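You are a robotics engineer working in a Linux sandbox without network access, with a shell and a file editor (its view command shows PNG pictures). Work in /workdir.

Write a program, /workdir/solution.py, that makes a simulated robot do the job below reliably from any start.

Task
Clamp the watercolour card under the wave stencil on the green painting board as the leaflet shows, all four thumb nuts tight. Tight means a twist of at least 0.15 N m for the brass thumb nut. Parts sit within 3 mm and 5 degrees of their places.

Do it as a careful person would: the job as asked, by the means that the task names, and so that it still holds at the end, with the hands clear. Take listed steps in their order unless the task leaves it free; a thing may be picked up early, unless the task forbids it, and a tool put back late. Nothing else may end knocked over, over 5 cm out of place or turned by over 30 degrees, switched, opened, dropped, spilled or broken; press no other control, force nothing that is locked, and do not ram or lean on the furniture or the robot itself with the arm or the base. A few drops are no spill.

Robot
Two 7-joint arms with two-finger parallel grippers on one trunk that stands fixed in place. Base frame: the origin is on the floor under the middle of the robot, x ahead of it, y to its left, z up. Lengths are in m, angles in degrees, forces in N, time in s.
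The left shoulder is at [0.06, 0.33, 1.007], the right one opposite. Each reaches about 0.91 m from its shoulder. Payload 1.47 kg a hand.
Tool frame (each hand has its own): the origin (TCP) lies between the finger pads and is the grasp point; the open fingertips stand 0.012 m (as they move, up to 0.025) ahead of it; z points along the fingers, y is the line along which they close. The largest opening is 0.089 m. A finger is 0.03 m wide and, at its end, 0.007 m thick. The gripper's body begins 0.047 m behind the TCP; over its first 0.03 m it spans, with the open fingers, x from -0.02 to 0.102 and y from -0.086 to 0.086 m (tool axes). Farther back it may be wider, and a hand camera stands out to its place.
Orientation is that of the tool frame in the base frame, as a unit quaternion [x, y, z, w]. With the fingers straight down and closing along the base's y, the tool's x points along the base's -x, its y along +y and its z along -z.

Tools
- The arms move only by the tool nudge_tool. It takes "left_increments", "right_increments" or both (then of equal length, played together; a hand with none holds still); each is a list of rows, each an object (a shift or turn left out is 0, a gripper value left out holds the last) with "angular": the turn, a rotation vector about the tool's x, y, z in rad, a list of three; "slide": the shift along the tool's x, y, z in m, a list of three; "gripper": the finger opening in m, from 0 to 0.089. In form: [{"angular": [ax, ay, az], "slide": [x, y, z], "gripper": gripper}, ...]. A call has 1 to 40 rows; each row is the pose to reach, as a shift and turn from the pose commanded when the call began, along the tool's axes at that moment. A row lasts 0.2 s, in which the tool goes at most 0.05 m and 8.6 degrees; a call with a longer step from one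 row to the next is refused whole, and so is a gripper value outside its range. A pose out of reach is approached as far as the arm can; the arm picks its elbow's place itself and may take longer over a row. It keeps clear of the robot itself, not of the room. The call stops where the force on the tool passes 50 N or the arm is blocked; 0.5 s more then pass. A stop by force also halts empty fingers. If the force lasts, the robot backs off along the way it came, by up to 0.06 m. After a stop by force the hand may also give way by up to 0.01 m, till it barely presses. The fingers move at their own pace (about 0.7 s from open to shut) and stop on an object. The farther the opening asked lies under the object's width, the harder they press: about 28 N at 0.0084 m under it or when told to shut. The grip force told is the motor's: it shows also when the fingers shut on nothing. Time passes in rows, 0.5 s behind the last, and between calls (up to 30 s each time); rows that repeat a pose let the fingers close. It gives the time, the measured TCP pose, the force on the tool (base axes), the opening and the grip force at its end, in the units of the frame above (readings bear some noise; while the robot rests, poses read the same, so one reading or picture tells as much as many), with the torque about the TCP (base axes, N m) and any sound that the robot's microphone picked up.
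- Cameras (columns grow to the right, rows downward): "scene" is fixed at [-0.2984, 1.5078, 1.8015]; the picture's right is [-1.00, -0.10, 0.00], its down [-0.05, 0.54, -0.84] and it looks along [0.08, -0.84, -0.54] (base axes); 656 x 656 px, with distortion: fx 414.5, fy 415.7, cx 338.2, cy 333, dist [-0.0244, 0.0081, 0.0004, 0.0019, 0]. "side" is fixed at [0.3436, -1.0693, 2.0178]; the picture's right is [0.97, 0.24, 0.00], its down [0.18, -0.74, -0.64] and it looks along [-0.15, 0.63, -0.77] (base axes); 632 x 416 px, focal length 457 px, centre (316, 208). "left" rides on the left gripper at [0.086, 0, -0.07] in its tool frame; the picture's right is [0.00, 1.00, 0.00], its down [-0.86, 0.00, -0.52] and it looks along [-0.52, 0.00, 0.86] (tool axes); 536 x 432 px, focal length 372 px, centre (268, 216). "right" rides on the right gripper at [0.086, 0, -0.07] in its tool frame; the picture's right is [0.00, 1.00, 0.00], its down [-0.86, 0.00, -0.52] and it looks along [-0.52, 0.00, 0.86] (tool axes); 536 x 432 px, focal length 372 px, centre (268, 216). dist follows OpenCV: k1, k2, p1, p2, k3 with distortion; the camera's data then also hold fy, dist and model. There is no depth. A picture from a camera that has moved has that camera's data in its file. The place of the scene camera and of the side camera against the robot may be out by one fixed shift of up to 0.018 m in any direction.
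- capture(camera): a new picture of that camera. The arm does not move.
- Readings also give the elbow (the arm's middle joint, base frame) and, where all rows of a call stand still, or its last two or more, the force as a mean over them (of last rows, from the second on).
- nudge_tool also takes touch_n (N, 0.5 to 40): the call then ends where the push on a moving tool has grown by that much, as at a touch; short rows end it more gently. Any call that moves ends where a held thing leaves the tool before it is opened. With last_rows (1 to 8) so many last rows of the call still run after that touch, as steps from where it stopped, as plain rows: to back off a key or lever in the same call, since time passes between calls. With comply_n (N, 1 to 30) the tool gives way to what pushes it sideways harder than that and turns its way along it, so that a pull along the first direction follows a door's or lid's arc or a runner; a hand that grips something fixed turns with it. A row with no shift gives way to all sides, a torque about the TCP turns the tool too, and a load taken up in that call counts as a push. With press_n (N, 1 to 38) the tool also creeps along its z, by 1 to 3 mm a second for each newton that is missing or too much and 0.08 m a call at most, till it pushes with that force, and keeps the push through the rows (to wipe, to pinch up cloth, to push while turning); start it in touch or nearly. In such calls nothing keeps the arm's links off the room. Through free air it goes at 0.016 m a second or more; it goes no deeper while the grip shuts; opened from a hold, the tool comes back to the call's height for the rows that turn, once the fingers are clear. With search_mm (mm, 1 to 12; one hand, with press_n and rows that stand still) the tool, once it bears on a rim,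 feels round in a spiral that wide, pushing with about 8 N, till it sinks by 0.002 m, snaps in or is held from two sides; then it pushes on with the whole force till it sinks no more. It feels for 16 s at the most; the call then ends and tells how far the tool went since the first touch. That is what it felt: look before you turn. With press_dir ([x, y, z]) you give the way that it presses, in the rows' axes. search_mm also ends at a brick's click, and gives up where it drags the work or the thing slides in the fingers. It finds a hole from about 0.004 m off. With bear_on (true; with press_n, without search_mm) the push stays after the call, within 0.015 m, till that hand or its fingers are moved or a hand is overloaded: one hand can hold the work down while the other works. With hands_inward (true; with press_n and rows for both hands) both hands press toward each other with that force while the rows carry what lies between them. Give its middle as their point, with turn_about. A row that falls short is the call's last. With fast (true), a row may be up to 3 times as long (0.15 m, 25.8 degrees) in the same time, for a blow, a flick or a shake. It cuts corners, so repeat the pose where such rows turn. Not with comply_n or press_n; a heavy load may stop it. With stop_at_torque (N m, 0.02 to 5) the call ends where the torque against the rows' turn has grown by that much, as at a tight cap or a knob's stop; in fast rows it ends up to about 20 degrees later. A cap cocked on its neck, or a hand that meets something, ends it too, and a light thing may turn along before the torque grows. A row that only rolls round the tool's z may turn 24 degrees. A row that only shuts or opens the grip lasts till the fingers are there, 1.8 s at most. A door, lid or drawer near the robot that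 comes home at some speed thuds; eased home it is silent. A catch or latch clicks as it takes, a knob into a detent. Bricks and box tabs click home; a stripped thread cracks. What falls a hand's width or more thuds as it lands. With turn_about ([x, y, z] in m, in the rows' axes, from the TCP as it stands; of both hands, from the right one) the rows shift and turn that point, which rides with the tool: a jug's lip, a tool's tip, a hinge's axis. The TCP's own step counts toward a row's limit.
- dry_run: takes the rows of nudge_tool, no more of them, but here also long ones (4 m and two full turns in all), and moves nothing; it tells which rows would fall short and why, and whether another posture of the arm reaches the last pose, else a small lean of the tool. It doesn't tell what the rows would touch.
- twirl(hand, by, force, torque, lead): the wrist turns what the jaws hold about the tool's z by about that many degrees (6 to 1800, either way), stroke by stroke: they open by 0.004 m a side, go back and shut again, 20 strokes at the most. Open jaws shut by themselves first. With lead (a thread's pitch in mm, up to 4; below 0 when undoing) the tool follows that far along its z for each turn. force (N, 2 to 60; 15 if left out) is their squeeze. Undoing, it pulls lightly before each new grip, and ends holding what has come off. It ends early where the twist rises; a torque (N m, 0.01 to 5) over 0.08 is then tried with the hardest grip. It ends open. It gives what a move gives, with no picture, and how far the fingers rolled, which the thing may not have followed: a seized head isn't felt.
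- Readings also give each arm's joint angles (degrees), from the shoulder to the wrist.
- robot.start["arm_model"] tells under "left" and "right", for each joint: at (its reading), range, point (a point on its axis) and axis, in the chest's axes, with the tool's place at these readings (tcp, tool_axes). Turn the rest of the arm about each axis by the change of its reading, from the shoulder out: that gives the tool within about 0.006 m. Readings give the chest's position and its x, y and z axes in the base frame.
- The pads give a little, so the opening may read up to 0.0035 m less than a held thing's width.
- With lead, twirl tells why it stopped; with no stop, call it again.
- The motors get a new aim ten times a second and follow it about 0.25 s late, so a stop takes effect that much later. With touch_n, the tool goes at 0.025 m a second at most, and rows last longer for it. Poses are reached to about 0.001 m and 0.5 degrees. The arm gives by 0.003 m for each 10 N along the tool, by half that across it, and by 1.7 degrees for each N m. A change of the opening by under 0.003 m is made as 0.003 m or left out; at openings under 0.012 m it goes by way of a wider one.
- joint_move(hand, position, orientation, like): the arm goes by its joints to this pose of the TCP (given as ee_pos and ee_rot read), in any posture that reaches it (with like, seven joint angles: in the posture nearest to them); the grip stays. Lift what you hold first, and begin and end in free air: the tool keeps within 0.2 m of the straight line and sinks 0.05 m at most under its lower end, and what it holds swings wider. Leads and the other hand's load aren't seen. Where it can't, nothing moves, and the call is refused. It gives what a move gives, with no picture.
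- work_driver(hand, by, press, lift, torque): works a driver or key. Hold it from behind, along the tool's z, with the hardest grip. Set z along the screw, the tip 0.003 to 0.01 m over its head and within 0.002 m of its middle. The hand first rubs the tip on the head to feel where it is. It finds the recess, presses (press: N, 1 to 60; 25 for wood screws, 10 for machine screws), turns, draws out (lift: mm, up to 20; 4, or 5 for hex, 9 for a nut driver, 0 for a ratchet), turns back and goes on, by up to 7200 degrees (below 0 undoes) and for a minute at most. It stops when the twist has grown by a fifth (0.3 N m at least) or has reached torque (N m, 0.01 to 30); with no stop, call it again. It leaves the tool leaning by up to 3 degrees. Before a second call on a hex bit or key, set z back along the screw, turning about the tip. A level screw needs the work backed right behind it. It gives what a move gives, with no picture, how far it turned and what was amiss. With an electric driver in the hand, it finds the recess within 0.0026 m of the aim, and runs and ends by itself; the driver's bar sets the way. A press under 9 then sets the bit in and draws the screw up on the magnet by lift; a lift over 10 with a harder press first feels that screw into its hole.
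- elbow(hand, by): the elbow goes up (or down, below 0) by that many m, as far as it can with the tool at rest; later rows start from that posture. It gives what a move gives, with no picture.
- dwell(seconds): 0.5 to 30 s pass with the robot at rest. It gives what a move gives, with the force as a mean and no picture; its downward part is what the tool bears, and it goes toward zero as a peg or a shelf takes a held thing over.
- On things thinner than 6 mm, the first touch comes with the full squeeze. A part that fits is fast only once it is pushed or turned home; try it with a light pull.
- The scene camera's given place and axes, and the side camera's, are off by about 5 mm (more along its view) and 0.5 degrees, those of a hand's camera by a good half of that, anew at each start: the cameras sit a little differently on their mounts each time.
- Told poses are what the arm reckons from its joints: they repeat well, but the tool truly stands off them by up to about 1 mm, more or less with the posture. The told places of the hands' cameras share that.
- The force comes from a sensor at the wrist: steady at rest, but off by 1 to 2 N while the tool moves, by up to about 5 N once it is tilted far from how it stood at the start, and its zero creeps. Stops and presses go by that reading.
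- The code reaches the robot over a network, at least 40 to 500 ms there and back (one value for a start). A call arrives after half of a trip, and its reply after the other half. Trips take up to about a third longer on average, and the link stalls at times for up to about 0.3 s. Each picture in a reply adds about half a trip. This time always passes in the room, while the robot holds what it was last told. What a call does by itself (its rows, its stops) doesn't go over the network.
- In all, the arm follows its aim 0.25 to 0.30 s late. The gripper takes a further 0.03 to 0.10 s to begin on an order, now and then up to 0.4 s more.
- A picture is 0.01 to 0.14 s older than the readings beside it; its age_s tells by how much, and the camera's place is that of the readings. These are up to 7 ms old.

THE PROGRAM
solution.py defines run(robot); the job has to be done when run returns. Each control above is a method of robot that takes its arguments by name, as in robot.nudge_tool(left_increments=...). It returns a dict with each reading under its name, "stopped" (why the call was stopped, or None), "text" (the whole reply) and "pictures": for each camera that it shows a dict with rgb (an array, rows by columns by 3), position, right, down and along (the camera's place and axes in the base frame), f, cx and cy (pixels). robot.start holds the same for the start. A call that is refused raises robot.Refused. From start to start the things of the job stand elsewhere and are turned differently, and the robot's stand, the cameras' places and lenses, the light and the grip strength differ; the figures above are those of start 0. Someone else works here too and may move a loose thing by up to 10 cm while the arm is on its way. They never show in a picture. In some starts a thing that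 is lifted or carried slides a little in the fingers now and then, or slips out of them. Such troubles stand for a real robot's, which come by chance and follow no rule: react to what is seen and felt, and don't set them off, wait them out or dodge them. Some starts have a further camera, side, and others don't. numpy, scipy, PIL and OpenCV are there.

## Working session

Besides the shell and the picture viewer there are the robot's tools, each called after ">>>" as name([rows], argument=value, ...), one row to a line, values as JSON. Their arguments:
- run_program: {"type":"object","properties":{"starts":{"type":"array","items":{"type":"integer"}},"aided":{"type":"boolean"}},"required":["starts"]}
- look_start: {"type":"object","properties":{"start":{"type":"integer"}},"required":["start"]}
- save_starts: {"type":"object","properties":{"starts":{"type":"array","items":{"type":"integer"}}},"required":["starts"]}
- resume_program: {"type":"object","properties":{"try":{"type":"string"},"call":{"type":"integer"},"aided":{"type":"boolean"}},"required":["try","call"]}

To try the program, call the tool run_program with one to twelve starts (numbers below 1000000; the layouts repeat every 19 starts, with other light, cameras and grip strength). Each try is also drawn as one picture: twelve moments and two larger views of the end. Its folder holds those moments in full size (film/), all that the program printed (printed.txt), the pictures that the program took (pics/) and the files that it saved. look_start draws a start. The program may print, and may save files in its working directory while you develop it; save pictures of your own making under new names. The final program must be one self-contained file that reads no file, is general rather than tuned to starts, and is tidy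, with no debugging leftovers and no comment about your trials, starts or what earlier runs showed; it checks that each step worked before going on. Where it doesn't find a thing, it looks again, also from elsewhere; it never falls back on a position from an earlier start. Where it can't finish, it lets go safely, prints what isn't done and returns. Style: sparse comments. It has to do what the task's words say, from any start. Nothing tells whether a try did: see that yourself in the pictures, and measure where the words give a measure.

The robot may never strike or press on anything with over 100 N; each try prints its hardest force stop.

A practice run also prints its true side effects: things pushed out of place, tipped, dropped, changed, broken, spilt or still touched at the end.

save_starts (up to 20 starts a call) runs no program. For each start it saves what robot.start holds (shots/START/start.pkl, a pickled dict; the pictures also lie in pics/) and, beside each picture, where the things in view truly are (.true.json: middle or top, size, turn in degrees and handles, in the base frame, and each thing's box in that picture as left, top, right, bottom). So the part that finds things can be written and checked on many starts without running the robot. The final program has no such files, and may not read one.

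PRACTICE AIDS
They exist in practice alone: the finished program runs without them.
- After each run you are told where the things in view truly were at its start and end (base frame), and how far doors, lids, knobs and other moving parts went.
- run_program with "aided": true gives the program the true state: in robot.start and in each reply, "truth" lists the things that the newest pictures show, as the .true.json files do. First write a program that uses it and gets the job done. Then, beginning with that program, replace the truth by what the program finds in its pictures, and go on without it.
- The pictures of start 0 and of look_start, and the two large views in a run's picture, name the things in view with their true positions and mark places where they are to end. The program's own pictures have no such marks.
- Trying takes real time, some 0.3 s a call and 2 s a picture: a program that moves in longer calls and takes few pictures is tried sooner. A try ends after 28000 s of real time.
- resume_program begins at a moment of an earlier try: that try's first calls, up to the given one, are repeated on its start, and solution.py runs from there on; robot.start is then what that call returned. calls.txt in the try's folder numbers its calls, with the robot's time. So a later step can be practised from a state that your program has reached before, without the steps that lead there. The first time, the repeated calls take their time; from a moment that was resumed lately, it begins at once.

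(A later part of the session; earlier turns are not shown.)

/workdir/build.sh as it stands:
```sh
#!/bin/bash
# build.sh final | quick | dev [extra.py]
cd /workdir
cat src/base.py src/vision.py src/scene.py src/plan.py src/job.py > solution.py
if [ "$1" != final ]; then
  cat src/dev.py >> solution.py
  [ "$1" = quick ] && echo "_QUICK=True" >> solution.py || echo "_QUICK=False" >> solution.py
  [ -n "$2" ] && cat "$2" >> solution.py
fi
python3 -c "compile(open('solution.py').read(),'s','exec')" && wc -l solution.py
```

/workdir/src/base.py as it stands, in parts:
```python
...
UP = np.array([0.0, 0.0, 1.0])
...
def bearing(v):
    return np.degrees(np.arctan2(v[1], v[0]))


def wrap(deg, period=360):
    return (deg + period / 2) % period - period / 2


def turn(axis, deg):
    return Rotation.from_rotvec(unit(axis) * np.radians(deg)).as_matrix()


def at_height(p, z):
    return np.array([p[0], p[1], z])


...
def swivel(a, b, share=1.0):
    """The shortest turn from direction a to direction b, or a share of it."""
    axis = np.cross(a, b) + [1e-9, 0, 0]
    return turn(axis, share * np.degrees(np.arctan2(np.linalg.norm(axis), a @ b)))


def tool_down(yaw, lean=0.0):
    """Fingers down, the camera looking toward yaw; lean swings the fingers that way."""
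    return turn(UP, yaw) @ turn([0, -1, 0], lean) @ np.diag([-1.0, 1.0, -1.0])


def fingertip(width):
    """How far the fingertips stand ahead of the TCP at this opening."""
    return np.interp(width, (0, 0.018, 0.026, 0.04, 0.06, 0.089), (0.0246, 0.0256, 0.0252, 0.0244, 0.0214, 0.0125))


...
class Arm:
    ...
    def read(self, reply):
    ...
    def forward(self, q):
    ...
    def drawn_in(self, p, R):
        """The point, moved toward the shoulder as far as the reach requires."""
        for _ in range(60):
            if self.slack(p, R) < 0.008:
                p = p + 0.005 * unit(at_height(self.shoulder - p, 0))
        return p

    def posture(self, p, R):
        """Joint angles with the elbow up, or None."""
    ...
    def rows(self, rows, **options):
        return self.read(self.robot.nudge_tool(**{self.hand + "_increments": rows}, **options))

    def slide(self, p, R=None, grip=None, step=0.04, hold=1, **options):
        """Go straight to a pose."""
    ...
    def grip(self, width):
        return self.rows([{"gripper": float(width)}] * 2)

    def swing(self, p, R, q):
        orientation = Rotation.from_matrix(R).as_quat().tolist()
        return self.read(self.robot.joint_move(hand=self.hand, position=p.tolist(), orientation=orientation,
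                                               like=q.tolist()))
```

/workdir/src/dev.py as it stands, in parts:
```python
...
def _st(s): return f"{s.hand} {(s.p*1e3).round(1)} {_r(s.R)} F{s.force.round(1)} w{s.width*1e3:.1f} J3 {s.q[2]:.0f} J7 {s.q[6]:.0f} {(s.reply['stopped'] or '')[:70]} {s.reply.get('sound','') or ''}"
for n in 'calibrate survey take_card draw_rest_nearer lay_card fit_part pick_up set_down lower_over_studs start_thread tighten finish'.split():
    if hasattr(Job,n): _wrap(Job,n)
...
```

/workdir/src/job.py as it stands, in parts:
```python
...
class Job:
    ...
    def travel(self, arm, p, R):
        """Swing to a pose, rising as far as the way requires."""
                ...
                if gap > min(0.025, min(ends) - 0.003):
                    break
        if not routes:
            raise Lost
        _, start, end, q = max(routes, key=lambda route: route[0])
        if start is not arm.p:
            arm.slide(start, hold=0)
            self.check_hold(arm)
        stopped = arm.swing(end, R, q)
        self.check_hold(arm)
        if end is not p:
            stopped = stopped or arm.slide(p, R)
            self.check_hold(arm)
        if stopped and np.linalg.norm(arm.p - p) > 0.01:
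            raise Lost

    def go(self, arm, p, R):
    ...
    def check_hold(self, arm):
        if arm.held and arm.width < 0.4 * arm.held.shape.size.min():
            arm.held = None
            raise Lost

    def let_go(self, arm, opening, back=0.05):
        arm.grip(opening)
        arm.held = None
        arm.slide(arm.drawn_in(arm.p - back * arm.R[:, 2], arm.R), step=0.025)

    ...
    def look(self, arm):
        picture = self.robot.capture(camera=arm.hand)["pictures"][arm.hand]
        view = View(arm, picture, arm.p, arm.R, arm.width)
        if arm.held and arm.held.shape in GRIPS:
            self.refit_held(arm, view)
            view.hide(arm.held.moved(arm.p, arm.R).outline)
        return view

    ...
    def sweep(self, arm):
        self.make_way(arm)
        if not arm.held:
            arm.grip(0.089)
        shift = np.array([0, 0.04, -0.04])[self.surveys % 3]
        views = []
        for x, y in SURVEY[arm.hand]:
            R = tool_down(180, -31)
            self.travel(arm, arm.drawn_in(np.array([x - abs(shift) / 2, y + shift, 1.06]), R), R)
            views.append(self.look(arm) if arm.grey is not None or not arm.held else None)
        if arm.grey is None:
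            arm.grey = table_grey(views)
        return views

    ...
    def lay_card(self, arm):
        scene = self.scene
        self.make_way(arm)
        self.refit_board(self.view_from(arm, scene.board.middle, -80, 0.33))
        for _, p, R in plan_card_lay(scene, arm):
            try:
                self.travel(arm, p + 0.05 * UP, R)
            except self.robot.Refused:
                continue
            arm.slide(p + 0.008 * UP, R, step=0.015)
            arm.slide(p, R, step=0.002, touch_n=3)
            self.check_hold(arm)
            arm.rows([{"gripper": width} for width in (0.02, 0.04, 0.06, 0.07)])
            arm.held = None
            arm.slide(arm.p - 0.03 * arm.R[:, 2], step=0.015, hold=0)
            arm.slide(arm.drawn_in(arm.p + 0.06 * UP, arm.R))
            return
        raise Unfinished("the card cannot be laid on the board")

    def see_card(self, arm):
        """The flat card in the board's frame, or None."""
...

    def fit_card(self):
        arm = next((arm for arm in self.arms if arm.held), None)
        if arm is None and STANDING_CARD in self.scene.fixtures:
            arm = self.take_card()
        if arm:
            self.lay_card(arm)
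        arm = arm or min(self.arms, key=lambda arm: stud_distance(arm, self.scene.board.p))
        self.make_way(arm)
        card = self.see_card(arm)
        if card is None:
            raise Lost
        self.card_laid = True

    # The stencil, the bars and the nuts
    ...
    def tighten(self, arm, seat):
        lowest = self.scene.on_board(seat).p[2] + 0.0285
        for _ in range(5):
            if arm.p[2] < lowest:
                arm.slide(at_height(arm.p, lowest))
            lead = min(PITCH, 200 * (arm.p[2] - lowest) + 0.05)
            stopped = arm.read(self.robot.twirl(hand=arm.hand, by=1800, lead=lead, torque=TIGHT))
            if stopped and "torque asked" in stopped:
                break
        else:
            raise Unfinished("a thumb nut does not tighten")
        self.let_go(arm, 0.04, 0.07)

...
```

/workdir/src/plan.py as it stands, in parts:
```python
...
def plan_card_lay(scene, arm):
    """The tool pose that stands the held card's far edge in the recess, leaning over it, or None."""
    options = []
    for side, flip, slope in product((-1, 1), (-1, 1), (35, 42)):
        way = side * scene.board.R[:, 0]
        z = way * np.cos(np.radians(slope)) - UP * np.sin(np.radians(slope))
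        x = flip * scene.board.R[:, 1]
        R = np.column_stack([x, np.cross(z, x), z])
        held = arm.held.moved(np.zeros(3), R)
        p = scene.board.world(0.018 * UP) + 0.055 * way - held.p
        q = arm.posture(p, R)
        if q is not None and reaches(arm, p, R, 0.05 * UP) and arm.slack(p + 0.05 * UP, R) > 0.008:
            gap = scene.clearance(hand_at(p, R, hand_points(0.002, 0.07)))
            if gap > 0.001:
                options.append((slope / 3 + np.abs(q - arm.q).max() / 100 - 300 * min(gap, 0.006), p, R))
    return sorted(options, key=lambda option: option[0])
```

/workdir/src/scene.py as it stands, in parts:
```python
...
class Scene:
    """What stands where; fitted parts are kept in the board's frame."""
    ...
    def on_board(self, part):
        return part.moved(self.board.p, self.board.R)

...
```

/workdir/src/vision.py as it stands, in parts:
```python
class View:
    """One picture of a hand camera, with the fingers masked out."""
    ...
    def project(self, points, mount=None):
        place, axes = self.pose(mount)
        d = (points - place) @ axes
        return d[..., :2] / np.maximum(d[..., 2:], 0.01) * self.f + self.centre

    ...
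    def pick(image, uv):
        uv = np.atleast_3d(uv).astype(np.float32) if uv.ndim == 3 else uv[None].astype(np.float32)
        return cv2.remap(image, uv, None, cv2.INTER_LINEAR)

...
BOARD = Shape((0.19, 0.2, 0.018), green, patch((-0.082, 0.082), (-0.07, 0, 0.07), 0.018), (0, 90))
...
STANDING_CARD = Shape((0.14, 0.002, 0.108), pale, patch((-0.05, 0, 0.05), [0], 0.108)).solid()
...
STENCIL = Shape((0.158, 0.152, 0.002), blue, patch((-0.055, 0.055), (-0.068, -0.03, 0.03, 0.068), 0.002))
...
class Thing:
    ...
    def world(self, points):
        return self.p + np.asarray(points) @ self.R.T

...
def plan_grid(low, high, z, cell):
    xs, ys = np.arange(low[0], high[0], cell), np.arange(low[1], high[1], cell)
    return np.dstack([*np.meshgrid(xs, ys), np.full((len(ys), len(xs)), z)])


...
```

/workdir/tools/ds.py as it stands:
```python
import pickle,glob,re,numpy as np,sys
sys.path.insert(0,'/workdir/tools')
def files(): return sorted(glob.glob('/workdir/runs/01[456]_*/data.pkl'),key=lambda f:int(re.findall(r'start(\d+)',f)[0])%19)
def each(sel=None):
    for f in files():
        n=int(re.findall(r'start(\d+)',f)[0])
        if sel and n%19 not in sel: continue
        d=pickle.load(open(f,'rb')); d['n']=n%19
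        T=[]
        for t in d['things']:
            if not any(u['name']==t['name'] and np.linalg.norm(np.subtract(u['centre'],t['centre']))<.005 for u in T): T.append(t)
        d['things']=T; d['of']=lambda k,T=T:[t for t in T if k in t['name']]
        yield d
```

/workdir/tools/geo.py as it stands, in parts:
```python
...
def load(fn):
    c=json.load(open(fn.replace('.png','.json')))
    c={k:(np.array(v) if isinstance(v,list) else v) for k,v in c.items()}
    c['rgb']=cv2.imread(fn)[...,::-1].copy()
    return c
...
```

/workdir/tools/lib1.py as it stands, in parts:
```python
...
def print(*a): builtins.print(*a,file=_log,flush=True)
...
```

View /workdir/view/a.png

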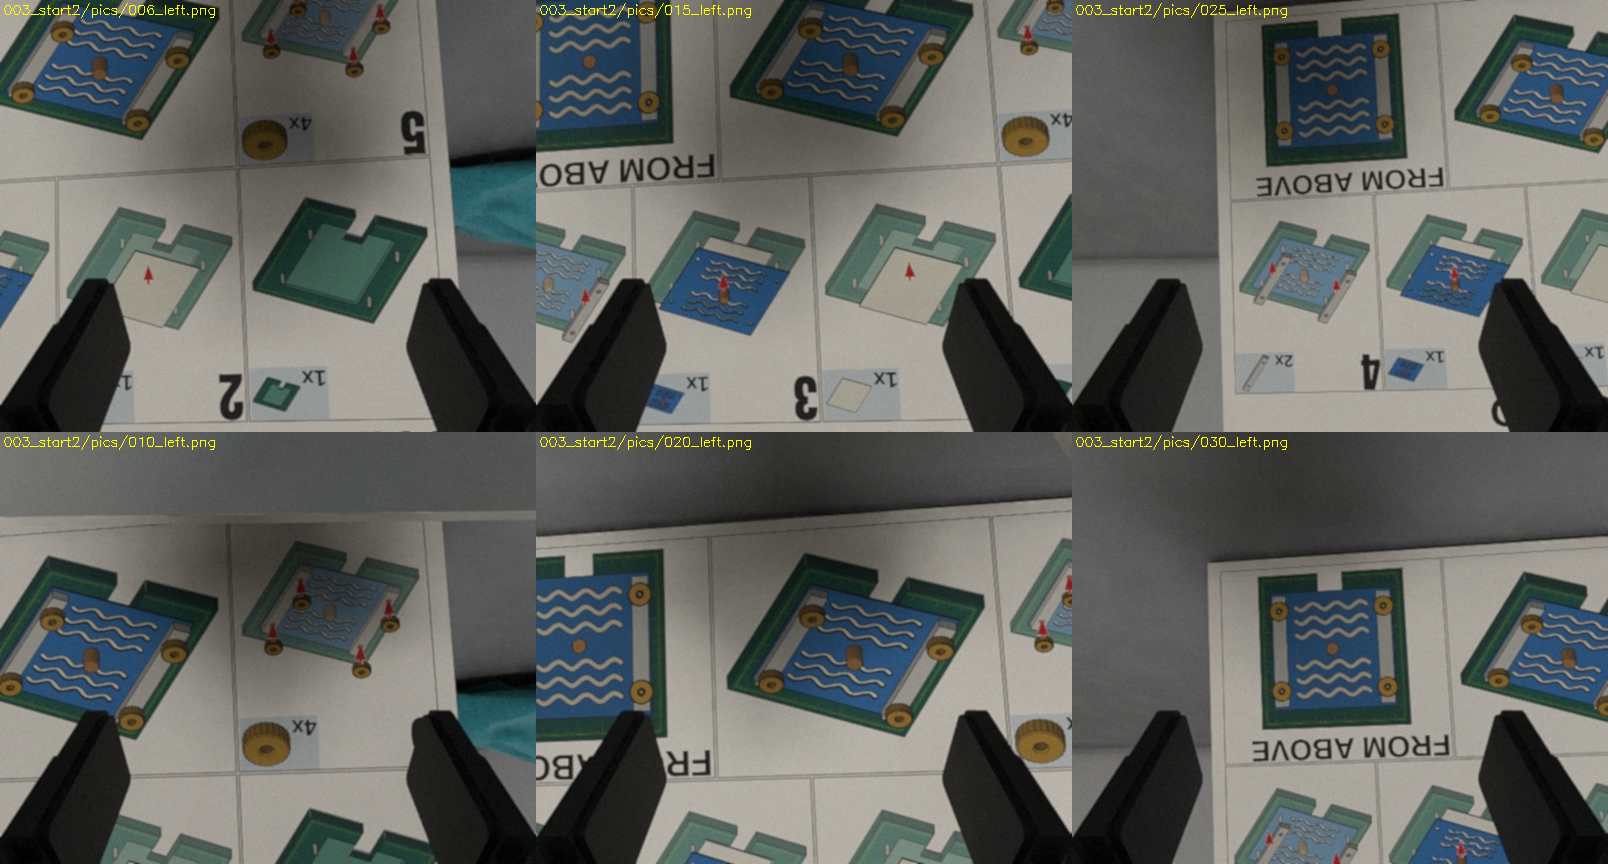

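```bash
cd /workdir && cat tools/off.py; python3 - <<'E'
import pickle,cv2,numpy as np,sys
sys.path.insert(0,'tools')
src=''.join(open(f'src/{n}.py').read() for n in 'base vision scene plan'.split())
exec(src)
sh=pickle.load(open('runs/018_start13/shots.pkl','rb'))
class A: pass
outs=[]
for s in sh:
    if s['call'] in (58,72):
        a=A(); a.mount=s['mount']; a.grey=s['grey']
        v=View(a,s['pic'],s['p'],s['R'],s['width'])
        T=Thing(STENCIL,[.5731,.2261,.7561],turn(UP,90.1)) if s['call']==58 else Thing(STENCIL,[.5323,-.0034,.758],turn(UP,104.6))
        g=plan_grid((-.09,-.09),(.09,.09),.002,.0004)
        im=v.pick(v.rgb,v.project(T.world(g))).clip(0,255).astype(np.uint8)[...,::-1]
        outs+= [im,im[::-1,::-1]]
cv2.imwrite('view/a.png',np.hstack(outs))
E
```

```text
import sys,time; sys.path.insert(0,'/workdir/tools')
from ds import *; from mont import mont
exec(open('/workdir/src/base.py').read()+open('/workdir/src/vision.py').read()+open('/workdir/src/scene.py').read()+open('/workdir/src/plan.py').read()+open('/workdir/src/job.py').read())
np.set_printoptions(suppress=True,linewidth=220,precision=4)
class FA:
    def __init__(s,h): s.hand=h; s.mount=np.zeros(6); s.grey=np.ones(3,np.float32)
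def views(d):
    arms={h:FA(h) for h in('left','right')}; V=[]
    for s in d['shots']:
        v=View(arms[s['hand']],s['pic'],s['p'],s['R'],s['width']); v.tag=s['tag']; V.append(v)
    for a in arms.values():
        px=np.concatenate([v.rgb[::4,::4][v.free[::4,::4]>0] for v in V if v.arm is a and v.tag=='survey'])
        g=np.median(px,0)
        for k in range(3):
            c=px/g; g=np.median(px[(c.max(1)<1.15*c.min(1))&(abs(np.log(c.mean(1)+1e-3))<.35)],0)
        a.grey=g.astype(np.float32)
    return arms,V
def sel(V,h,*tags): return [v for v in V if v.arm.hand==h and v.tag in tags]
def draw(v,things,sc=1):
    im=cv2.resize(v.rgb[...,::-1].astype(np.uint8),None,fx=sc,fy=sc,interpolation=cv2.INTER_CUBIC)
    for t in things:
        P=t.world(t.shape.edge[:,0]); ray=v.pose()[0]-P
        vis=np.maximum((t.shape.edge[:,2]@t.R.T*ray).sum(1),(t.shape.edge[:,3]@t.R.T*ray).sum(1))>0
        for u in v.project(P)[vis]: cv2.circle(im,tuple(np.round(((u+.5)*sc-.5)*16).astype(int).tolist()),16,(255,0,255),-1,cv2.LINE_AA,4)
    return im
def calibrated(d):
    arms,V=views(d); cal=pickle.load(open('/workdir/view/cal.pkl','rb'))
    for h in arms: arms[h].mount=cal[d['n'],h]
    return arms,V
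def near(T,p): return min(T,key=lambda t:np.linalg.norm(np.array(t['centre'])-p))
AREA=((.35,-.65),(1.0,.5))
```

View /workdir/view/a.png

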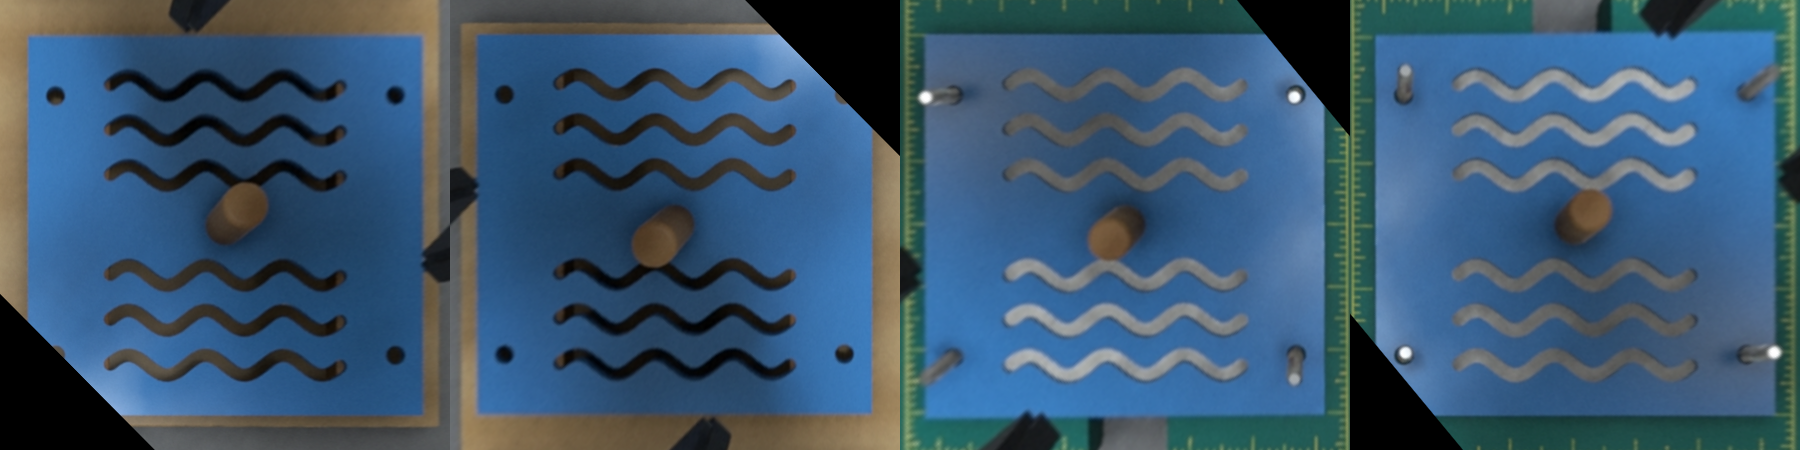

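```bash
cd /workdir && tools/lg 018_start7 0 260| head -50; grep -i -m3 refused runs/018_start7/log.txt; tail -32 runs/018_start7/calls.txt | cut -c1-330 | head -12; python3 - <<'E'
import pickle
s=pickle.load(open('shots/7/start.pkl','rb'))
print(s['arm_model']['left']['range'])
E
```

```text
0#0 > calibrate ()
70#37 = take_stock <LEAFLET [ 902.7 -126. 740. ] y-87.5 t63.0 s0.00>
 <REST [701. 224.5 740. ] y-89.9 t0.0 s0.48>
 <PLATE [ 706.1 -280.9 740. ] y92.0 t0.0 s0.76>
 <STANDING_CARD [790.8 224.9 752.1] y-89.9 t3.0 s0.57>
 <STENCIL [672.7 224.9 756.2] y90.0 t0.2 s0.83>
 <BAR [ 583.3 -366.8 740. ] y0.5 t0.0 s0.71>
 <BAR [ 757.8 -327.3 748. ] y2.1 t0.0 s0.67>
 <NUT [ 587.3 -254.8 740. ] y0.0 t0.0 s0.69>
 <NUT [ 709.7 -292.7 748. ] y0.0 t0.0 s0.68>
 <NUT [ 806.5 -207.6 740.2] y-0.1 t12.3 s0.57>
 <NUT [ 658.2 -373.4 745.3] y0.5 t46.8 s0.43>
 <BOARD [684.7 -23.6 740. ] y152.1 t0.0 s0.91>
70#37 > take_card ()
106#41 = rows ['touch_n'] left [798. 225.2 867.9] R(y90 t10) F[-0.2 0.1 0. ] w40.5 J3 2 J7 -80 
106#41 > draw_rest_nearer (left <STANDING_CARD [792.1 224.7 752. ] y-89.9 t2.7 s0.51>)
113#43 = rows ['touch_n'] left [752.6 224.8 868.3] R(y90 t10) F[0.8 0.1 0.1] w14.4 J3 2 J7 -79 
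142#58 = rows ['touch_n'] left [762.4 224.1 867.6] R(y91 t3) F[0.1 0.2 0. ] w40.1 J3 1 J7 -80 
147#61 > lay_card (left)
152#63 = refit_board <BOARD [684.5 -23.8 740. ] y152.1 t0.0 s0.79>
REFUSED joint_move it found no way there; nothing moved
152#64 ! swing Refused it found no way there; nothing moved line 53
152#64 ! lay_card Unfinished the card cannot be laid on the board line 1226
152#64 > finish ()
158#65 = rows ['touch_n'] left [661.1 28.7 873.4] R(y-110 t0) F[-0.1 0. 0.7] w2.1 J3 -0 J7 97 r13 TOUCH
end 164.0 cpu 44.941996315
REFUSED joint_move it found no way there; nothing moved
152#64   ! swing Refused it found no way there; nothing moved line 53
36 70.4 s joint_move
37 70.5 s capture
38 100.3 s joint_move
39 100.4 s capture
40 102.3 s nudge_tool
41 105.9 s nudge_tool
42 107.1 s nudge_tool
43 112.7 s nudge_tool
44 113.9 s nudge_tool
45 115.4 s nudge_tool
46 116.9 s nudge_tool
47 119.1 s joint_move
[[-175.0, 175.0], [-116.0, 118.0], [-175.0, 175.0], [-3.0, 181.0], [-175.0, 175.0], [-95.0, 178.0], [-175.0, 175.0]]
```

```bash
cd /workdir && cat tools/ds.py; cat tools/t12.py; python3 - <<'E'
import pickle,sys
sys.path.insert(0,'tools')
from off import *
class Rb: start=pickle.load(open('shots/7/start.pkl','rb'))
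arm=Arm(Rb,'left'); sc=Scene(); sc.board=Thing(BOARD,[.6845,-.0238,.74],turn(UP,152.1))
sh=pickle.load(open('runs/018_start7/shots.pkl','rb'))[-1]
arm.p,arm.R=sh['p'],sh['R']; arm.q=arm.posture(arm.p,arm.R); print(arm.q, arm.p)
arm.held=Thing(STANDING_CARD,*sh['held'][1:])
for c,p,R in plan_card_lay(sc,arm):
    q=arm.posture(p+.05*UP,R); print(c,p,R[:,2],q)
    for t in np.linspace(0,1,6):
        f=arm.forward(arm.q+t*(q-arm.q)); print('  ',f[0],f[1][:,2])
E
```

```text
import pickle,glob,re,numpy as np,sys
sys.path.insert(0,'/workdir/tools')
def files(): return sorted(glob.glob('/workdir/runs/01[456]_*/data.pkl'),key=lambda f:int(re.findall(r'start(\d+)',f)[0])%19)
def each(sel=None):
    for f in files():
        n=int(re.findall(r'start(\d+)',f)[0])
        if sel and n%19 not in sel: continue
        d=pickle.load(open(f,'rb')); d['n']=n%19
        T=[]
        for t in d['things']:
            if not any(u['name']==t['name'] and np.linalg.norm(np.subtract(u['centre'],t['centre']))<.005 for u in T): T.append(t)
        d['things']=T; d['of']=lambda k,T=T:[t for t in T if k in t['name']]
        yield d
from off import *
import os
cv2.setNumThreads(1)
class FR: pass
def fmt(g,part): 
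    if g is None: return 'None'
    h=part.seen_from(g.p,g.R); return f"{g.arm.hand[0]} c{g.cost:.1f} t{np.degrees(np.arccos(min(1,-g.R[2,2]))):.0f} o{g.opening*1e3:.0f} x{h.middle[0]*1e3:.0f} z{h.middle[2]*1e3:.0f}"
SH={k:globals()[k] for k in 'BOARD PLATE REST STANDING_CARD LEAFLET STENCIL BAR NUT'.split()}
for d in each([k for k in range(19) if k%2==int(sys.argv[1])]):
    f=f"/tmp/scene{d['n']}.pkl"
    if not os.path.exists(f):
        arms,V=calibrated(d); S=[v for v in V if v.tag=='survey']; H=[v for v in V if v.tag in('nut','bar')]
        sc=Scene(); sc.find_board(S); sc.find_fixtures(S)
        for sh,n in((STENCIL,1),(BAR,2),(NUT,4)): sc.loose+=sc.find(sh,S,WORK_AREA,n)
        for p in sc.loose:
            if p.shape is NUT and p.score<.5:
                g=sc.find(NUT,p.views+H,around(p.middle,.03),1)[0]; p.p,p.R=g.p,g.R
        pickle.dump([([k for k in SH if SH[k] is t.shape][0],t.p,t.R,t.score) for t in sc.things()],open(f,'wb'))
    sc=Scene()
    for k,p,R,s in pickle.load(open(f,'rb')):
        t=Thing(SH[k],p,R,s)
        if k=='BOARD': sc.board=t
        elif t.shape in GRIPS: sc.loose.append(t)
        else: sc.fixtures[t.shape]=t
    r=FR(); r.start=pickle.load(open(f"/workdir/shots/{d['n']}/start.pkl",'rb')); J=Job(r); J.scene=sc; arms=J.arms; L=arms[1]; t0=time.time()
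    card=sc.fixtures.pop(STANDING_CARD); p,R=J.card_grip(L,card,(0,1.5,3,10,15,20))
    L.held=Thing(STANDING_CARD,[0,0,.116],np.diag([1.,-1,-1])); lay=plan_card_lay(sc,L); L.held=None
    o=f"{d['n']:2d} card lean {np.degrees(np.arccos(-R[2,2])):.0f} lay {len(lay)} {lay and round(lay[0][0],1)}"
    for seat in SEATS:
        if seat is SEATS[1]:
            s=plan_drag(sc,arms); o+=f" drag {None if s is None else (s[:2]*1e3).round()}"
            if s is not None and s.any():
                st=sc.on_board(sc.fitted.pop()); sc.loose.append(st); o+=' '+fmt(plan_grasp(sc,arms,st),st); sc.loose.remove(st); sc.fitted.append(SEATS[0]); sc.board.p+=s+.004*unit(s)
        part=best([t for t in sc.loose if t.shape is seat.shape]); g=plan_grasp(sc,arms,part,seat); tag=f"{NAMES[seat.shape].split()[-1]}{part.tilt:.0f}"
        if g is None:
            g=plan_grasp(sc,arms,part); o+=f"\n     {tag} STAGE {fmt(g,part)}"; sc.loose.remove(part)
            if g:
                a=g.arm; a.held=part.seen_from(g.p,g.R); a.width=GRIPS[part.shape][1]; opts=[]; t1=time.time()
                for spot in free_spots(sc,part.shape):
                    pose=plan_set_down(sc,a,spot)
                    if pose: ag=plan_grasp(sc,arms,spot,seat); opts.append((pose[0]+(ag.cost if ag else 20),pose[0],fmt(ag,spot),spot.p[2]))
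                o+=f" -> {len(opts)} "+(('%.1f %.1f %s z%.3f'%min(opts)) if opts else '')+f' {time.time()-t1:.0f}s'; a.held=None
        else:
            sc.loose.remove(part); o+=f" | {tag} {fmt(g,part)}" if g.cost>3.2 else ' .'
        sc.fitted.append(seat)
    print(o,f'[{time.time()-t0:.0f}s]',flush=True)
[26.6671 47.6297  0.     44.1757 -0.1612 88.2475 97.1349] [0.6611 0.0288 0.9855]
13.604331830098916 [ 0.657  -0.0091  0.8356] [ 0.6568 -0.3477 -0.6691] [  21.7106   32.8042    0.       98.5089 -100.4305   -4.6637    6.3149]
   [0.6611 0.0288 0.9855] [ 0.0004  0.0028 -1.    ]
   [0.7362 0.0835 0.981 ] [ 0.3154  0.2078 -0.9259]
   [0.7848 0.0995 0.9914] [ 0.5909  0.2818 -0.7559]
   [0.7953 0.0723 0.9873] [ 0.7797  0.1675 -0.6034]
   [0.7547 0.024  0.9502] [ 0.8185 -0.0855 -0.5681]
   [ 0.6569 -0.0091  0.8856] [ 0.6568 -0.3477 -0.6691]
```

```bash
cd /workdir && python3 - <<'E'
import re
def sub(f,a,b):
    s=open(f).read(); assert s.count(a)==1,(f,a,s.count(a)); open(f,'w').write(s.replace(a,b))
P='src/plan.py'; J='src/job.py'
sub(P,'''    """The tool pose that stands the held card's far edge in the recess, leaning over it, or None."""''',
 '''    """Tool poses that stand the held card's far edge in the recess, leaning over it, the best first."""''')
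sub(P,"product((-1, 1), (-1, 1), (35, 42))","product((-1, 1), (-1, 1), (35, 42, 50))")
sub(P,"scene.board.world(0.018 * UP) + 0.055 * way - held.p","scene.board.world(0.016 * UP) + 0.052 * way - held.p")
sub(P,'''                options.append((slope / 3 + np.abs(q - arm.q).max() / 100 - 300 * min(gap, 0.006), p, R))
    return sorted(options, key=lambda option: option[0])''','''                awkward = np.abs(q - arm.q).max() / 100 + max(0, 12 - abs(q[5])) / 3
                options.append((slope / 3 + awkward - 300 * min(gap, 0.006), p, R))
    return [option[1:] for option in sorted(options, key=lambda option: option[0])]''')
sub(J,'''        stopped = arm.swing(end, R, q)
        self.check_hold(arm)
        if end is not p:''','''        try:
            stopped = arm.swing(end, R, q)
        except self.robot.Refused:
            upright = swivel(R[:, 2], -UP) @ R
            above = arm.drawn_in(at_height(end, max(end[2] + 0.05, arm.p[2])), upright)
            stopped = arm.swing(above, upright, q) or arm.slide(end, R)
        self.check_hold(arm)
        if end is not p:''')
sub(J,"for _, p, R in plan_card_lay(scene, arm):","for p, R in plan_card_lay(scene, arm):")
sub(J,"views.append(self.look(arm) if arm.grey is not None or not arm.held else None)","views.append(self.look(arm))")
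sub(J,'''        card = self.see_card(arm)
        if card is None:
            raise Lost
        self.card_laid = True
''','''        for _ in range(5):
            card = self.see_card(arm)
            if card is None or card.p[2] < 0.013:
                raise Lost
            if np.abs(card.p[:2]).max() < 0.0016 and abs(wrap(card.yaw, 180)) < 1.5:
                self.card_laid = True
                return
            self.centre_card(arm, card)
        raise Lost
''')
sub(J,'''    def fit_card(self):''','''    def centre_card(self, arm, card):
        """Drag the flat card into the recess under the fingertips."""
        board = self.scene.board
        p = self.scene.on_board(card).middle + (fingertip(0) + 0.001) * UP
        R = tool_down(bearing(p - arm.shoulder) - 120)
        arm.grip(0)
        self.travel(arm, p + 0.03 * UP, R)
        arm.slide(p + 0.005 * UP, R)
        arm.slide(p - 0.004 * UP, R, step=0.001, touch_n=2)
        shift, spin = arm.R.T @ board.R @ at_height(-card.p, 0), np.radians(wrap(card.yaw, 180)) * UP
        shares = np.r_[np.zeros(4), np.linspace(0, 1, 16), 1, 1]
        arm.rows([{"slide": (share * shift).tolist(), "angular": (share * spin).tolist()} for share in shares], press_n=3)
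        self.let_go(arm, 0, 0.04)
        arm.grip(0.089)

    def fit_card(self):''')
E
sed -i "s/'calibrate survey take_card/'calibrate survey centre_card take_card/" src/dev.py; ./build.sh dev
```

```text
1546 solution.py
```

>>> run_program(starts=[57,58,59,60,61,62,63,64], aided=true)

```text
start 57: the program ran to its end; ended at 1327 s after 347 calls; force stops 0; side effects: none; picture: runs/020_start57/film.png
truly, at the start (base frame, m): green painting board middle [0.647, 0.035, 0.759], turned -91.0 degrees; stiff watercolour card middle [0.689, 0.255, 0.806], turned 173.0 degrees; wave stencil middle [0.568, 0.27, 0.767], turned -97.0 degrees; clamp bar middle [0.535, -0.102, 0.745], turned -79.0 degrees; clamp bar middle [0.591, -0.182, 0.753], turned -96.0 degrees; brass thumb nut middle [0.595, -0.322, 0.755], turned -127.0 degrees; brass thumb nut middle [0.502, -0.26, 0.751], turned 144.0 degrees; brass thumb nut middle [0.65, -0.331, 0.755], turned 99.0 degrees; brass thumb nut middle [0.709, -0.264, 0.751], turned -112.0 degrees; clamp board middle [0.608, -0.25, 0.744], turned -101.0 degrees; stencil rest middle [0.596, 0.267, 0.754], turned -97.0 degrees; large blue pan middle [0.697, -0.432, 0.748], turned -88.0 degrees
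truly, at the end (base frame, m): green painting board middle [0.647, 0.031, 0.759], turned -90.0 degrees; stiff watercolour card middle [0.648, 0.032, 0.757], turned -90.0 degrees; wave stencil middle [0.648, 0.031, 0.769], turned -90.0 degrees; clamp bar middle [0.647, -0.037, 0.765], turned -90.0 degrees; clamp bar middle [0.647, 0.099, 0.765], turned -90.0 degrees; brass thumb nut middle [0.699, -0.037, 0.777], turned -92.0 degrees; brass thumb nut middle [0.595, 0.099, 0.777], turned -36.0 degrees; brass thumb nut middle [0.595, -0.037, 0.777], turned 128.0 degrees; brass thumb nut middle [0.699, 0.099, 0.777], turned 6.0 degrees; large red pan middle [0.697, -0.492, 0.748], turned -94.0 degrees; large green pan middle [0.697, -0.552, 0.748], turned -84.0 degrees

start 58: the program ran to its end; ended at 995 s after 379 calls; force stops 0; side effects: none; picture: runs/020_start58/film.png
truly, at the start (base frame, m): green painting board middle [0.62, -0.065, 0.759], turned 9.0 degrees; stiff watercolour card middle [0.711, 0.171, 0.806], turned -178.0 degrees; wave stencil middle [0.589, 0.167, 0.767], turned -88.0 degrees; clamp bar middle [0.561, -0.259, 0.753], turned -85.0 degrees; clamp bar middle [0.621, -0.304, 0.753], turned -88.0 degrees; brass thumb nut middle [0.486, -0.312, 0.747], turned 2.0 degrees; brass thumb nut middle [0.522, -0.374, 0.751], turned 157.0 degrees; brass thumb nut middle [0.577, -0.376, 0.755], turned 140.0 degrees; brass thumb nut middle [0.774, -0.376, 0.747], turned -58.0 degrees; clamp board middle [0.622, -0.318, 0.744], turned -88.0 degrees; stencil rest middle [0.617, 0.168, 0.754], turned -88.0 degrees; large blue pan middle [0.697, -0.532, 0.748], turned -88.0 degrees
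truly, at the end (base frame, m): green painting board middle [0.62, -0.065, 0.759], turned 9.0 degrees; stiff watercolour card middle [0.591, -0.086, 0.768], turned 54.0 degrees; wave stencil middle [0.588, 0.167, 0.767], turned -88.0 degrees; clamp bar middle [0.561, -0.259, 0.753], turned -85.0 degrees; clamp bar middle [0.621, -0.304, 0.753], turned -88.0 degrees; brass thumb nut middle [0.486, -0.312, 0.747], turned 2.0 degrees; brass thumb nut middle [0.522, -0.374, 0.751], turned 157.0 degrees; brass thumb nut middle [0.577, -0.376, 0.755], turned 140.0 degrees; brass thumb nut middle [0.774, -0.376, 0.747], turned -58.0 degrees; clamp board middle [0.622, -0.318, 0.744], turned -88.0 degrees; large blue pan middle [0.697, -0.532, 0.748], turned -88.0 degrees
Stopped: a part could not be found or fitted. Not fitted: the card, the stencil, a clamp bar, a clamp bar, a thumb nut, a thumb nut, a thumb nut, a thumb nut.

start 59: the program ran to its end; ended at 1423 s after 449 calls; force stops 0; side effects: none; picture: runs/020_start59/film.png
truly, at the start (base frame, m): green painting board middle [0.544, -0.026, 0.759], turned -52.0 degrees; stiff watercolour card middle [0.694, 0.225, 0.806], turned -180.0 degrees; wave stencil middle [0.572, 0.225, 0.767], turned -90.0 degrees; clamp bar middle [0.6, -0.199, 0.753], turned -90.0 degrees; clamp bar middle [0.634, -0.245, 0.753], turned 81.0 degrees; brass thumb nut middle [0.668, -0.38, 0.747], turned -89.0 degrees; brass thumb nut middle [0.509, -0.279, 0.755], turned -146.0 degrees; brass thumb nut middle [0.511, -0.364, 0.749], turned -72.0 degrees; brass thumb nut middle [0.827, -0.263, 0.747], turned -34.0 degrees; stencil rest middle [0.6, 0.225, 0.754], turned -90.0 degrees; clamp board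 middle [0.6, -0.265, 0.744], turned -90.0 degrees
truly, at the end (base frame, m): green painting board middle [0.546, -0.026, 0.759], turned -52.0 degrees; stiff watercolour card middle [0.546, -0.026, 0.757], turned -52.0 degrees; wave stencil middle [0.546, -0.026, 0.769], turned -52.0 degrees; clamp bar middle [0.503, 0.027, 0.765], turned 128.0 degrees; clamp bar middle [0.588, -0.08, 0.765], turned 128.0 degrees; brass thumb nut middle [0.63, -0.042, 0.791], turned 65.0 degrees; brass thumb nut middle [0.629, -0.047, 0.777], turned -127.0 degrees; brass thumb nut middle [0.511, -0.364, 0.749], turned -72.0 degrees; brass thumb nut middle [0.827, -0.263, 0.747], turned -34.0 degrees; large blue pan middle [0.697, -0.482, 0.748], turned -88.0 degrees; large red pan middle [0.697, -0.542, 0.748], turned -94.0 degrees
Stopped: a part could not be found or fitted. Not fitted: a thumb nut, a thumb nut, a thumb nut, a thumb nut.

start 60: the program ran to its end; ended at 315 s after 129 calls; force stops 0; side effects: none; picture: runs/020_start60/film.png
truly, at the start (base frame, m): green painting board middle [0.674, 0.096, 0.759], turned -10.0 degrees; stiff watercolour card middle [0.744, 0.325, 0.806], turned -180.0 degrees; wave stencil middle [0.622, 0.325, 0.767], turned -90.0 degrees; clamp bar middle [0.679, -0.125, 0.753], turned -102.0 degrees; clamp bar middle [0.668, -0.176, 0.753], turned -102.0 degrees; brass thumb nut middle [0.712, -0.272, 0.755], turned -59.0 degrees; brass thumb nut middle [0.534, -0.268, 0.747], turned 12.0 degrees; brass thumb nut middle [0.564, -0.166, 0.749], turned 147.0 degrees; brass thumb nut middle [0.73, -0.056, 0.747], turned 74.0 degrees; clamp board middle [0.665, -0.189, 0.744], turned -102.0 degrees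; stencil rest middle [0.65, 0.325, 0.754], turned -90.0 degrees; large blue pan middle [0.747, -0.382, 0.748], turned -88.0 degrees; large red pan middle [0.747, -0.442, 0.748], turned -94.0 degrees
truly, at the end (base frame, m): green painting board middle [0.644, 0.103, 0.759], turned -9.0 degrees; stiff watercolour card middle [0.645, 0.104, 0.757], turned -9.0 degrees; wave stencil middle [0.643, 0.105, 0.769], turned -9.0 degrees; clamp bar middle [0.595, 0.081, 0.765], turned 90.0 degrees; clamp bar middle [0.668, -0.176, 0.753], turned -102.0 degrees; brass thumb nut middle [0.712, -0.272, 0.755], turned -59.0 degrees; brass thumb nut middle [0.534, -0.268, 0.747], turned 12.0 degrees; brass thumb nut middle [0.564, -0.166, 0.749], turned 147.0 degrees; brass thumb nut middle [0.73, -0.056, 0.747], turned 74.0 degrees
Stopped: there is no room to lay a part down. Not fitted: a clamp bar, a clamp bar, a thumb nut, a thumb nut, a thumb nut, a thumb nut.

start 61: the program ran to its end; ended at 1038 s after 227 calls; force stops 0; side effects: none; picture: runs/020_start61/film.png
truly, at the start (base frame, m): green painting board middle [0.572, 0.101, 0.759], turned 94.0 degrees; stiff watercolour card middle [0.694, 0.325, 0.806], turned -180.0 degrees; wave stencil middle [0.572, 0.325, 0.767], turned -90.0 degrees; clamp bar middle [0.554, -0.12, 0.753], turned -86.0 degrees; clamp bar middle [0.557, -0.172, 0.753], turned -86.0 degrees; brass thumb nut middle [0.612, -0.046, 0.747], turned -86.0 degrees; brass thumb nut middle [0.627, -0.27, 0.755], turned 9.0 degrees; brass thumb nut middle [0.563, -0.05, 0.747], turned -47.0 degrees; brass thumb nut middle [0.721, -0.264, 0.747], turned 45.0 degrees; clamp board middle [0.558, -0.186,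 0.744], turned -86.0 degrees; stencil rest middle [0.6, 0.325, 0.754], turned -90.0 degrees; large blue pan middle [0.697, -0.382, 0.748], turned -88.0 degrees; large red pan middle [0.697, -0.442, 0.748], turned -94.0 degrees; large green pan middle [0.697, -0.502, 0.748], turned -84.0 degrees; large pink pan middle [0.77, -0.382, 0.748], turned -84.0 degrees; large black pan middle [0.77, -0.442, 0.748], turned -87.0 degrees
truly, at the end (base frame, m): green painting board middle [0.573, 0.1, 0.759], turned 94.0 degrees; stiff watercolour card middle [0.574, 0.1, 0.757], turned -86.0 degrees; wave stencil middle [0.574, 0.1, 0.769], turned -86.0 degrees; clamp bar middle [0.569, 0.168, 0.765], turned -86.0 degrees; clamp bar middle [0.578, 0.033, 0.765], turned -86.0 degrees; brass thumb nut middle [0.62, 0.172, 0.777], turned 37.0 degrees; brass thumb nut middle [0.527, 0.028, 0.777], turned 28.0 degrees; brass thumb nut middle [0.63, 0.036, 0.777], turned -10.0 degrees; brass thumb nut middle [0.516, 0.164, 0.777], turned -144.0 degrees; stencil rest middle [0.6, 0.325, 0.754], turned -90.0 degrees; large green pan middle [0.697, -0.502, 0.748], turned -84.0 degrees; large red pan middle [0.697, -0.442, 0.748], turned -94.0 degrees

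start 62: the program ran to its end; ended at 377 s after 149 calls; force stops 0; side effects: none; picture: runs/020_start62/film.png
truly, at the start (base frame, m): green painting board middle [0.703, -0.054, 0.759], turned -98.0 degrees; stiff watercolour card middle [0.763, 0.168, 0.806], turned 177.0 degrees; wave stencil middle [0.641, 0.173, 0.767], turned -93.0 degrees; clamp bar middle [0.607, -0.209, 0.75], turned 71.0 degrees; clamp bar middle [0.536, -0.339, 0.745], turned -174.0 degrees; brass thumb nut middle [0.588, -0.43, 0.747], turned -87.0 degrees; brass thumb nut middle [0.635, -0.292, 0.755], turned -11.0 degrees; brass thumb nut middle [0.654, -0.431, 0.747], turned 50.0 degrees; brass thumb nut middle [0.741, -0.247, 0.755], turned 44.0 degrees; stencil rest middle [0.669, 0.172, 0.754], turned -93.0 degrees; clamp board middle [0.65, -0.315, 0.744], turned -90.0 degrees
truly, at the end (base frame, m): green painting board middle [0.703, -0.054, 0.759], turned -98.0 degrees; stiff watercolour card middle [0.788, 0.169, 0.763], turned 177.0 degrees; wave stencil middle [0.641, 0.173, 0.767], turned -93.0 degrees; clamp bar middle [0.607, -0.209, 0.75], turned 71.0 degrees; clamp bar middle [0.536, -0.339, 0.745], turned -174.0 degrees; brass thumb nut middle [0.588, -0.43, 0.747], turned -87.0 degrees; brass thumb nut middle [0.635, -0.292, 0.755], turned -11.0 degrees; brass thumb nut middle [0.654, -0.431, 0.747], turned 50.0 degrees; brass thumb nut middle [0.741, -0.247, 0.755], turned 44.0 degrees
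Stopped: a part could not be found or fitted. Not fitted: the card, the stencil, a clamp bar, a clamp bar, a thumb nut, a thumb nut, a thumb nut, a thumb nut.

start 63: the program ran to its end; ended at 1047 s after 252 calls; force stops 0; side effects: none; picture: runs/020_start63/film.png
truly, at the start (base frame, m): green painting board middle [0.591, 0.041, 0.759], turned -91.0 degrees; stiff watercolour card middle [0.674, 0.262, 0.806], turned 173.0 degrees; wave stencil middle [0.553, 0.277, 0.767], turned -97.0 degrees; clamp bar middle [0.497, -0.117, 0.749], turned -77.0 degrees; clamp bar middle [0.6, -0.201, 0.753], turned -90.0 degrees; brass thumb nut middle [0.485, -0.23, 0.747], turned -138.0 degrees; brass thumb nut middle [0.639, -0.102, 0.747], turned -124.0 degrees; brass thumb nut middle [0.644, -0.253, 0.755], turned -22.0 degrees; brass thumb nut middle [0.763, -0.169, 0.747], turned -62.0 degrees; clamp board middle [0.6, -0.215, 0.744], turned -90.0 degrees; stencil rest middle [0.581, 0.273, 0.754], turned -97.0 degrees
truly, at the end (base frame, m): green painting board middle [0.591, 0.04, 0.759], turned -90.0 degrees; stiff watercolour card middle [0.591, 0.04, 0.757], turned -90.0 degrees; wave stencil middle [0.592, 0.041, 0.769], turned -90.0 degrees; clamp bar middle [0.591, 0.108, 0.765], turned -90.0 degrees; clamp bar middle [0.59, -0.027, 0.765], turned -90.0 degrees; brass thumb nut middle [0.644, 0.108, 0.777], turned -27.0 degrees; brass thumb nut middle [0.539, -0.028, 0.777], turned -56.0 degrees; brass thumb nut middle [0.643, -0.028, 0.777], turned 8.0 degrees; brass thumb nut middle [0.54, 0.108, 0.777], turned 96.0 degrees; large red pan middle [0.697, -0.492, 0.748], turned -94.0 degrees; large green pan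 middle [0.697, -0.552, 0.748], turned -84.0 degrees

start 64: the program ran to its end; ended at 1322 s after 366 calls; force stops 0; side effects: none; picture: runs/020_start64/film.png
truly, at the start (base frame, m): green painting board middle [0.684, -0.023, 0.759], turned 152.0 degrees; stiff watercolour card middle [0.794, 0.225, 0.806], turned -180.0 degrees; wave stencil middle [0.672, 0.225, 0.767], turned -90.0 degrees; clamp bar middle [0.757, -0.327, 0.753], turned 2.0 degrees; clamp bar middle [0.582, -0.367, 0.745], turned -180.0 degrees; brass thumb nut middle [0.657, -0.379, 0.751], turned -63.0 degrees; brass thumb nut middle [0.709, -0.293, 0.755], turned 163.0 degrees; brass thumb nut middle [0.586, -0.255, 0.747], turned -125.0 degrees; brass thumb nut middle [0.807, -0.207, 0.749], turned -24.0 degrees; clamp board middle [0.705, -0.281, 0.744], turned -88.0 degrees
truly, at the end (base frame, m): green painting board middle [0.617, -0.053, 0.759], turned 152.0 degrees; stiff watercolour card middle [0.618, -0.053, 0.757], turned -28.0 degrees; wave stencil middle [0.617, -0.054, 0.769], turned 152.0 degrees; clamp bar middle [0.557, -0.022, 0.765], turned -28.0 degrees; clamp bar middle [0.678, -0.085, 0.765], turned 152.0 degrees; brass thumb nut middle [0.581, 0.024, 0.777], turned 26.0 degrees; brass thumb nut middle [0.702, -0.039, 0.777], turned -165.0 degrees; brass thumb nut middle [0.653, -0.131, 0.777], turned 28.0 degrees; brass thumb nut middle [0.533, -0.068, 0.777], turned -44.0 degrees
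```

```bash
cd /workdir && tools/lg 020_start58 60 | grep -v "^ <" | head -40; echo; tools/lg 020_start62 60 | grep -v "^ <"| head -40
```

```text
84#38 = take_stock <LEAFLET [792.7 -4. 740. ] y-90.0 t63.0 s0.00>
84#38 > take_card ()
125#42 = rows ['touch_n'] left [707.5 169.8 867.3] R(y92 t0) F[ 0.1 0.2 -0.1] w40.0 J3 1 J7 -74 
130#45 > lay_card (left)
135#47 = refit_board <BOARD [620.2 -67. 740. ] y9.0 t0.0 s0.82>
REFUSED joint_move it found no way there; nothing moved
135#48 ! swing Refused it found no way there; nothing moved line 53
139#49 = swing left [591.7 -55. 966.1] R(y149 t0) F[-0.4 -0.3 0.1] w0.0 J3 35 J7 16 stopped (left hand): the held thing left the tool; the commanded pose 
139#49 ! lay_card Lost line 964
139#49 > survey ()
176#71 = take_stock <LEAFLET [791.9 -6. 740. ] y-90.0 t63.0 s0.00>
218#76 = refit_board <BOARD [619.9 -65.6 740. ] y9.0 t0.0 s0.69>
218#76 = see_card <CARD [-33.9 -34.2 18. ] y60.5 t1.1 s0.51>
218#76 > centre_card (right <CARD [-33.9 -34.2 18. ] y60.5 t1.1 s0.51>)
228#80 = rows ['touch_n'] right [ 593.3 -104.8 798.5] R(y-97 t0) F[-0.5 -0.3 2.6] w0.0 J3 1 J7 -60 r2 TOUCH
234#81 = rows ['press_n'] right [621.3 -65.8 788.3] R(y-157 t0) F[-1.3 -0.7 3.4] w0.0 J3 -9 J7 -2 
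248#88 = refit_board <BOARD [620. -65.7 740. ] y9.0 t0.0 s0.70>
248#88 = see_card <CARD [-33.7 -30.7 17.2] y58.1 t0.7 s0.51>
248#88 > centre_card (right <CARD [-33.7 -30.7 17.2] y58.1 t0.7 s0.51>)
258#92 = rows ['touch_n'] right [ 593.5 -100.5 798.7] R(y-97 t0) F[0. 0.8 2.3] w0.0 J3 2 J7 -59 r2 TOUCH
264#93 = rows ['press_n'] right [621.5 -65.7 788.9] R(y-155 t0) F[-1.1 -0.7 3.3] w0.0 J3 -8 J7 -4 
277#100 = refit_board <BOARD [619.9 -65.7 740. ] y9.0 t0.0 s0.72>
277#100 = see_card <CARD [-33.9 -23.7 19.2] y53.1 t2.1 s0.56>
277#100 > centre_card (right <CARD [-33.9 -23.7 19.2] y53.1 t2.1 s0.56>)
288#104 = rows ['touch_n'] right [591.3 -93.3 797.6] R(y-96 t0) F[0.2 0.6 2. ] w0.0 J3 2 J7 -60 r3 TOUCH
293#105 = rows ['press_n'] right [621.4 -64.3 788.5] R(y-149 t0) F[-0.1 0.9 2.8] w0.0 J3 -7 J7 -10 
307#112 = refit_board <BOARD [620. -65.6 740. ] y9.0 t0.0 s0.74>
307#112 = see_card <CARD [-34.2 -21.6 18. ] y50.3 t0.9 s0.56>
307#112 > centre_card (right <CARD [-34.2 -21.6 18. ] y50.3 t0.9 s0.56>)
317#116 = rows ['touch_n'] right [591.6 -90.6 796.8] R(y-96 t0) F[-0.9 -0.3 2.4] w0.0 J3 2 J7 -59 r3 TOUCH
323#117 = rows ['press_n'] right [621.9 -64.5 788.6] R(y-146 t0) F[-0.9 0.5 2.3] w0.0 J3 -7 J7 -12 
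336#124 = refit_board <BOARD [619.7 -65.6 740. ] y9.1 t0.0 s0.73>
336#124 = see_card <CARD [-33.8 -19.1 19.8] y48.3 t3.9 s0.56>
336#124 > centre_card (right <CARD [-33.8 -19.1 19.8] y48.3 t3.9 s0.56>)
347#128 = rows ['touch_n'] right [589.9 -89.9 797. ] R(y-95 t0) F[0.3 0.4 2.1] w0.0 J3 1 J7 -60 r2 TOUCH
352#129 = rows ['press_n'] right [619.6 -65.3 789. ] R(y-143 t0) F[ 0. -0.1 2.2] w0.0 J3 -7 J7 -15 
357#132 > survey ()
389#153 = take_stock <LEAFLET [792.2 -4. 740. ] y-90.0 t63.0 s0.00>
432#158 = refit_board <BOARD [619.9 -65.7 740. ] y9.0 t0.0 s0.73>
432#158 = see_card <CARD [-33.7 -17.1 20.3] y46.5 t3.7 s0.57>

66#36 = take_stock <LEAFLET [890.8 -74. 740. ] y-105.0 t63.0 s0.00>
66#36 > take_card ()
104#40 = rows ['touch_n'] left [754.8 169.1 868.4] R(y87 t3) F[0. 0. 0.3] w39.7 J3 1 J7 -79 
109#43 = rows [] left [743.6 171. 938.6] R(y87 t3) F[-0.1 0.6 0. ] w0.0 J3 1 J7 -79 r4 the held thing left the tool; the comman 
109#43 ! take_card Lost line 964
109#43 > survey ()
135#65 = take_stock <LEAFLET [888.3 -82. 740. ] y-105.0 t63.0 s0.00>
175#70 = refit_board <BOARD [704.1 -55.3 740. ] y81.7 t0.0 s0.76>
175#70 = see_card None
175#70 > survey ()
201#91 = take_stock <LEAFLET [890.4 -76. 740. ] y-105.0 t63.0 s0.00>
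240#96 = refit_board <BOARD [704.1 -55.2 740. ] y81.7 t0.0 s0.78>
240#96 = see_card None
240#96 > survey ()
268#117 = take_stock <LEAFLET [890.2 -74. 740. ] y-105.0 t63.0 s0.00>
308#122 = refit_board <BOARD [704. -55. 740.] y81.7 t0.0 s0.84>
308#122 = see_card None
308#122 > survey ()
333#143 = take_stock <LEAFLET [888.4 -82. 740. ] y-105.0 t63.0 s0.00>
372#148 = refit_board <BOARD [704.4 -55.3 740. ] y81.8 t0.0 s0.88>
372#148 = see_card None
372#148 > finish ()
end 376.8 cpu 229.456699469
```

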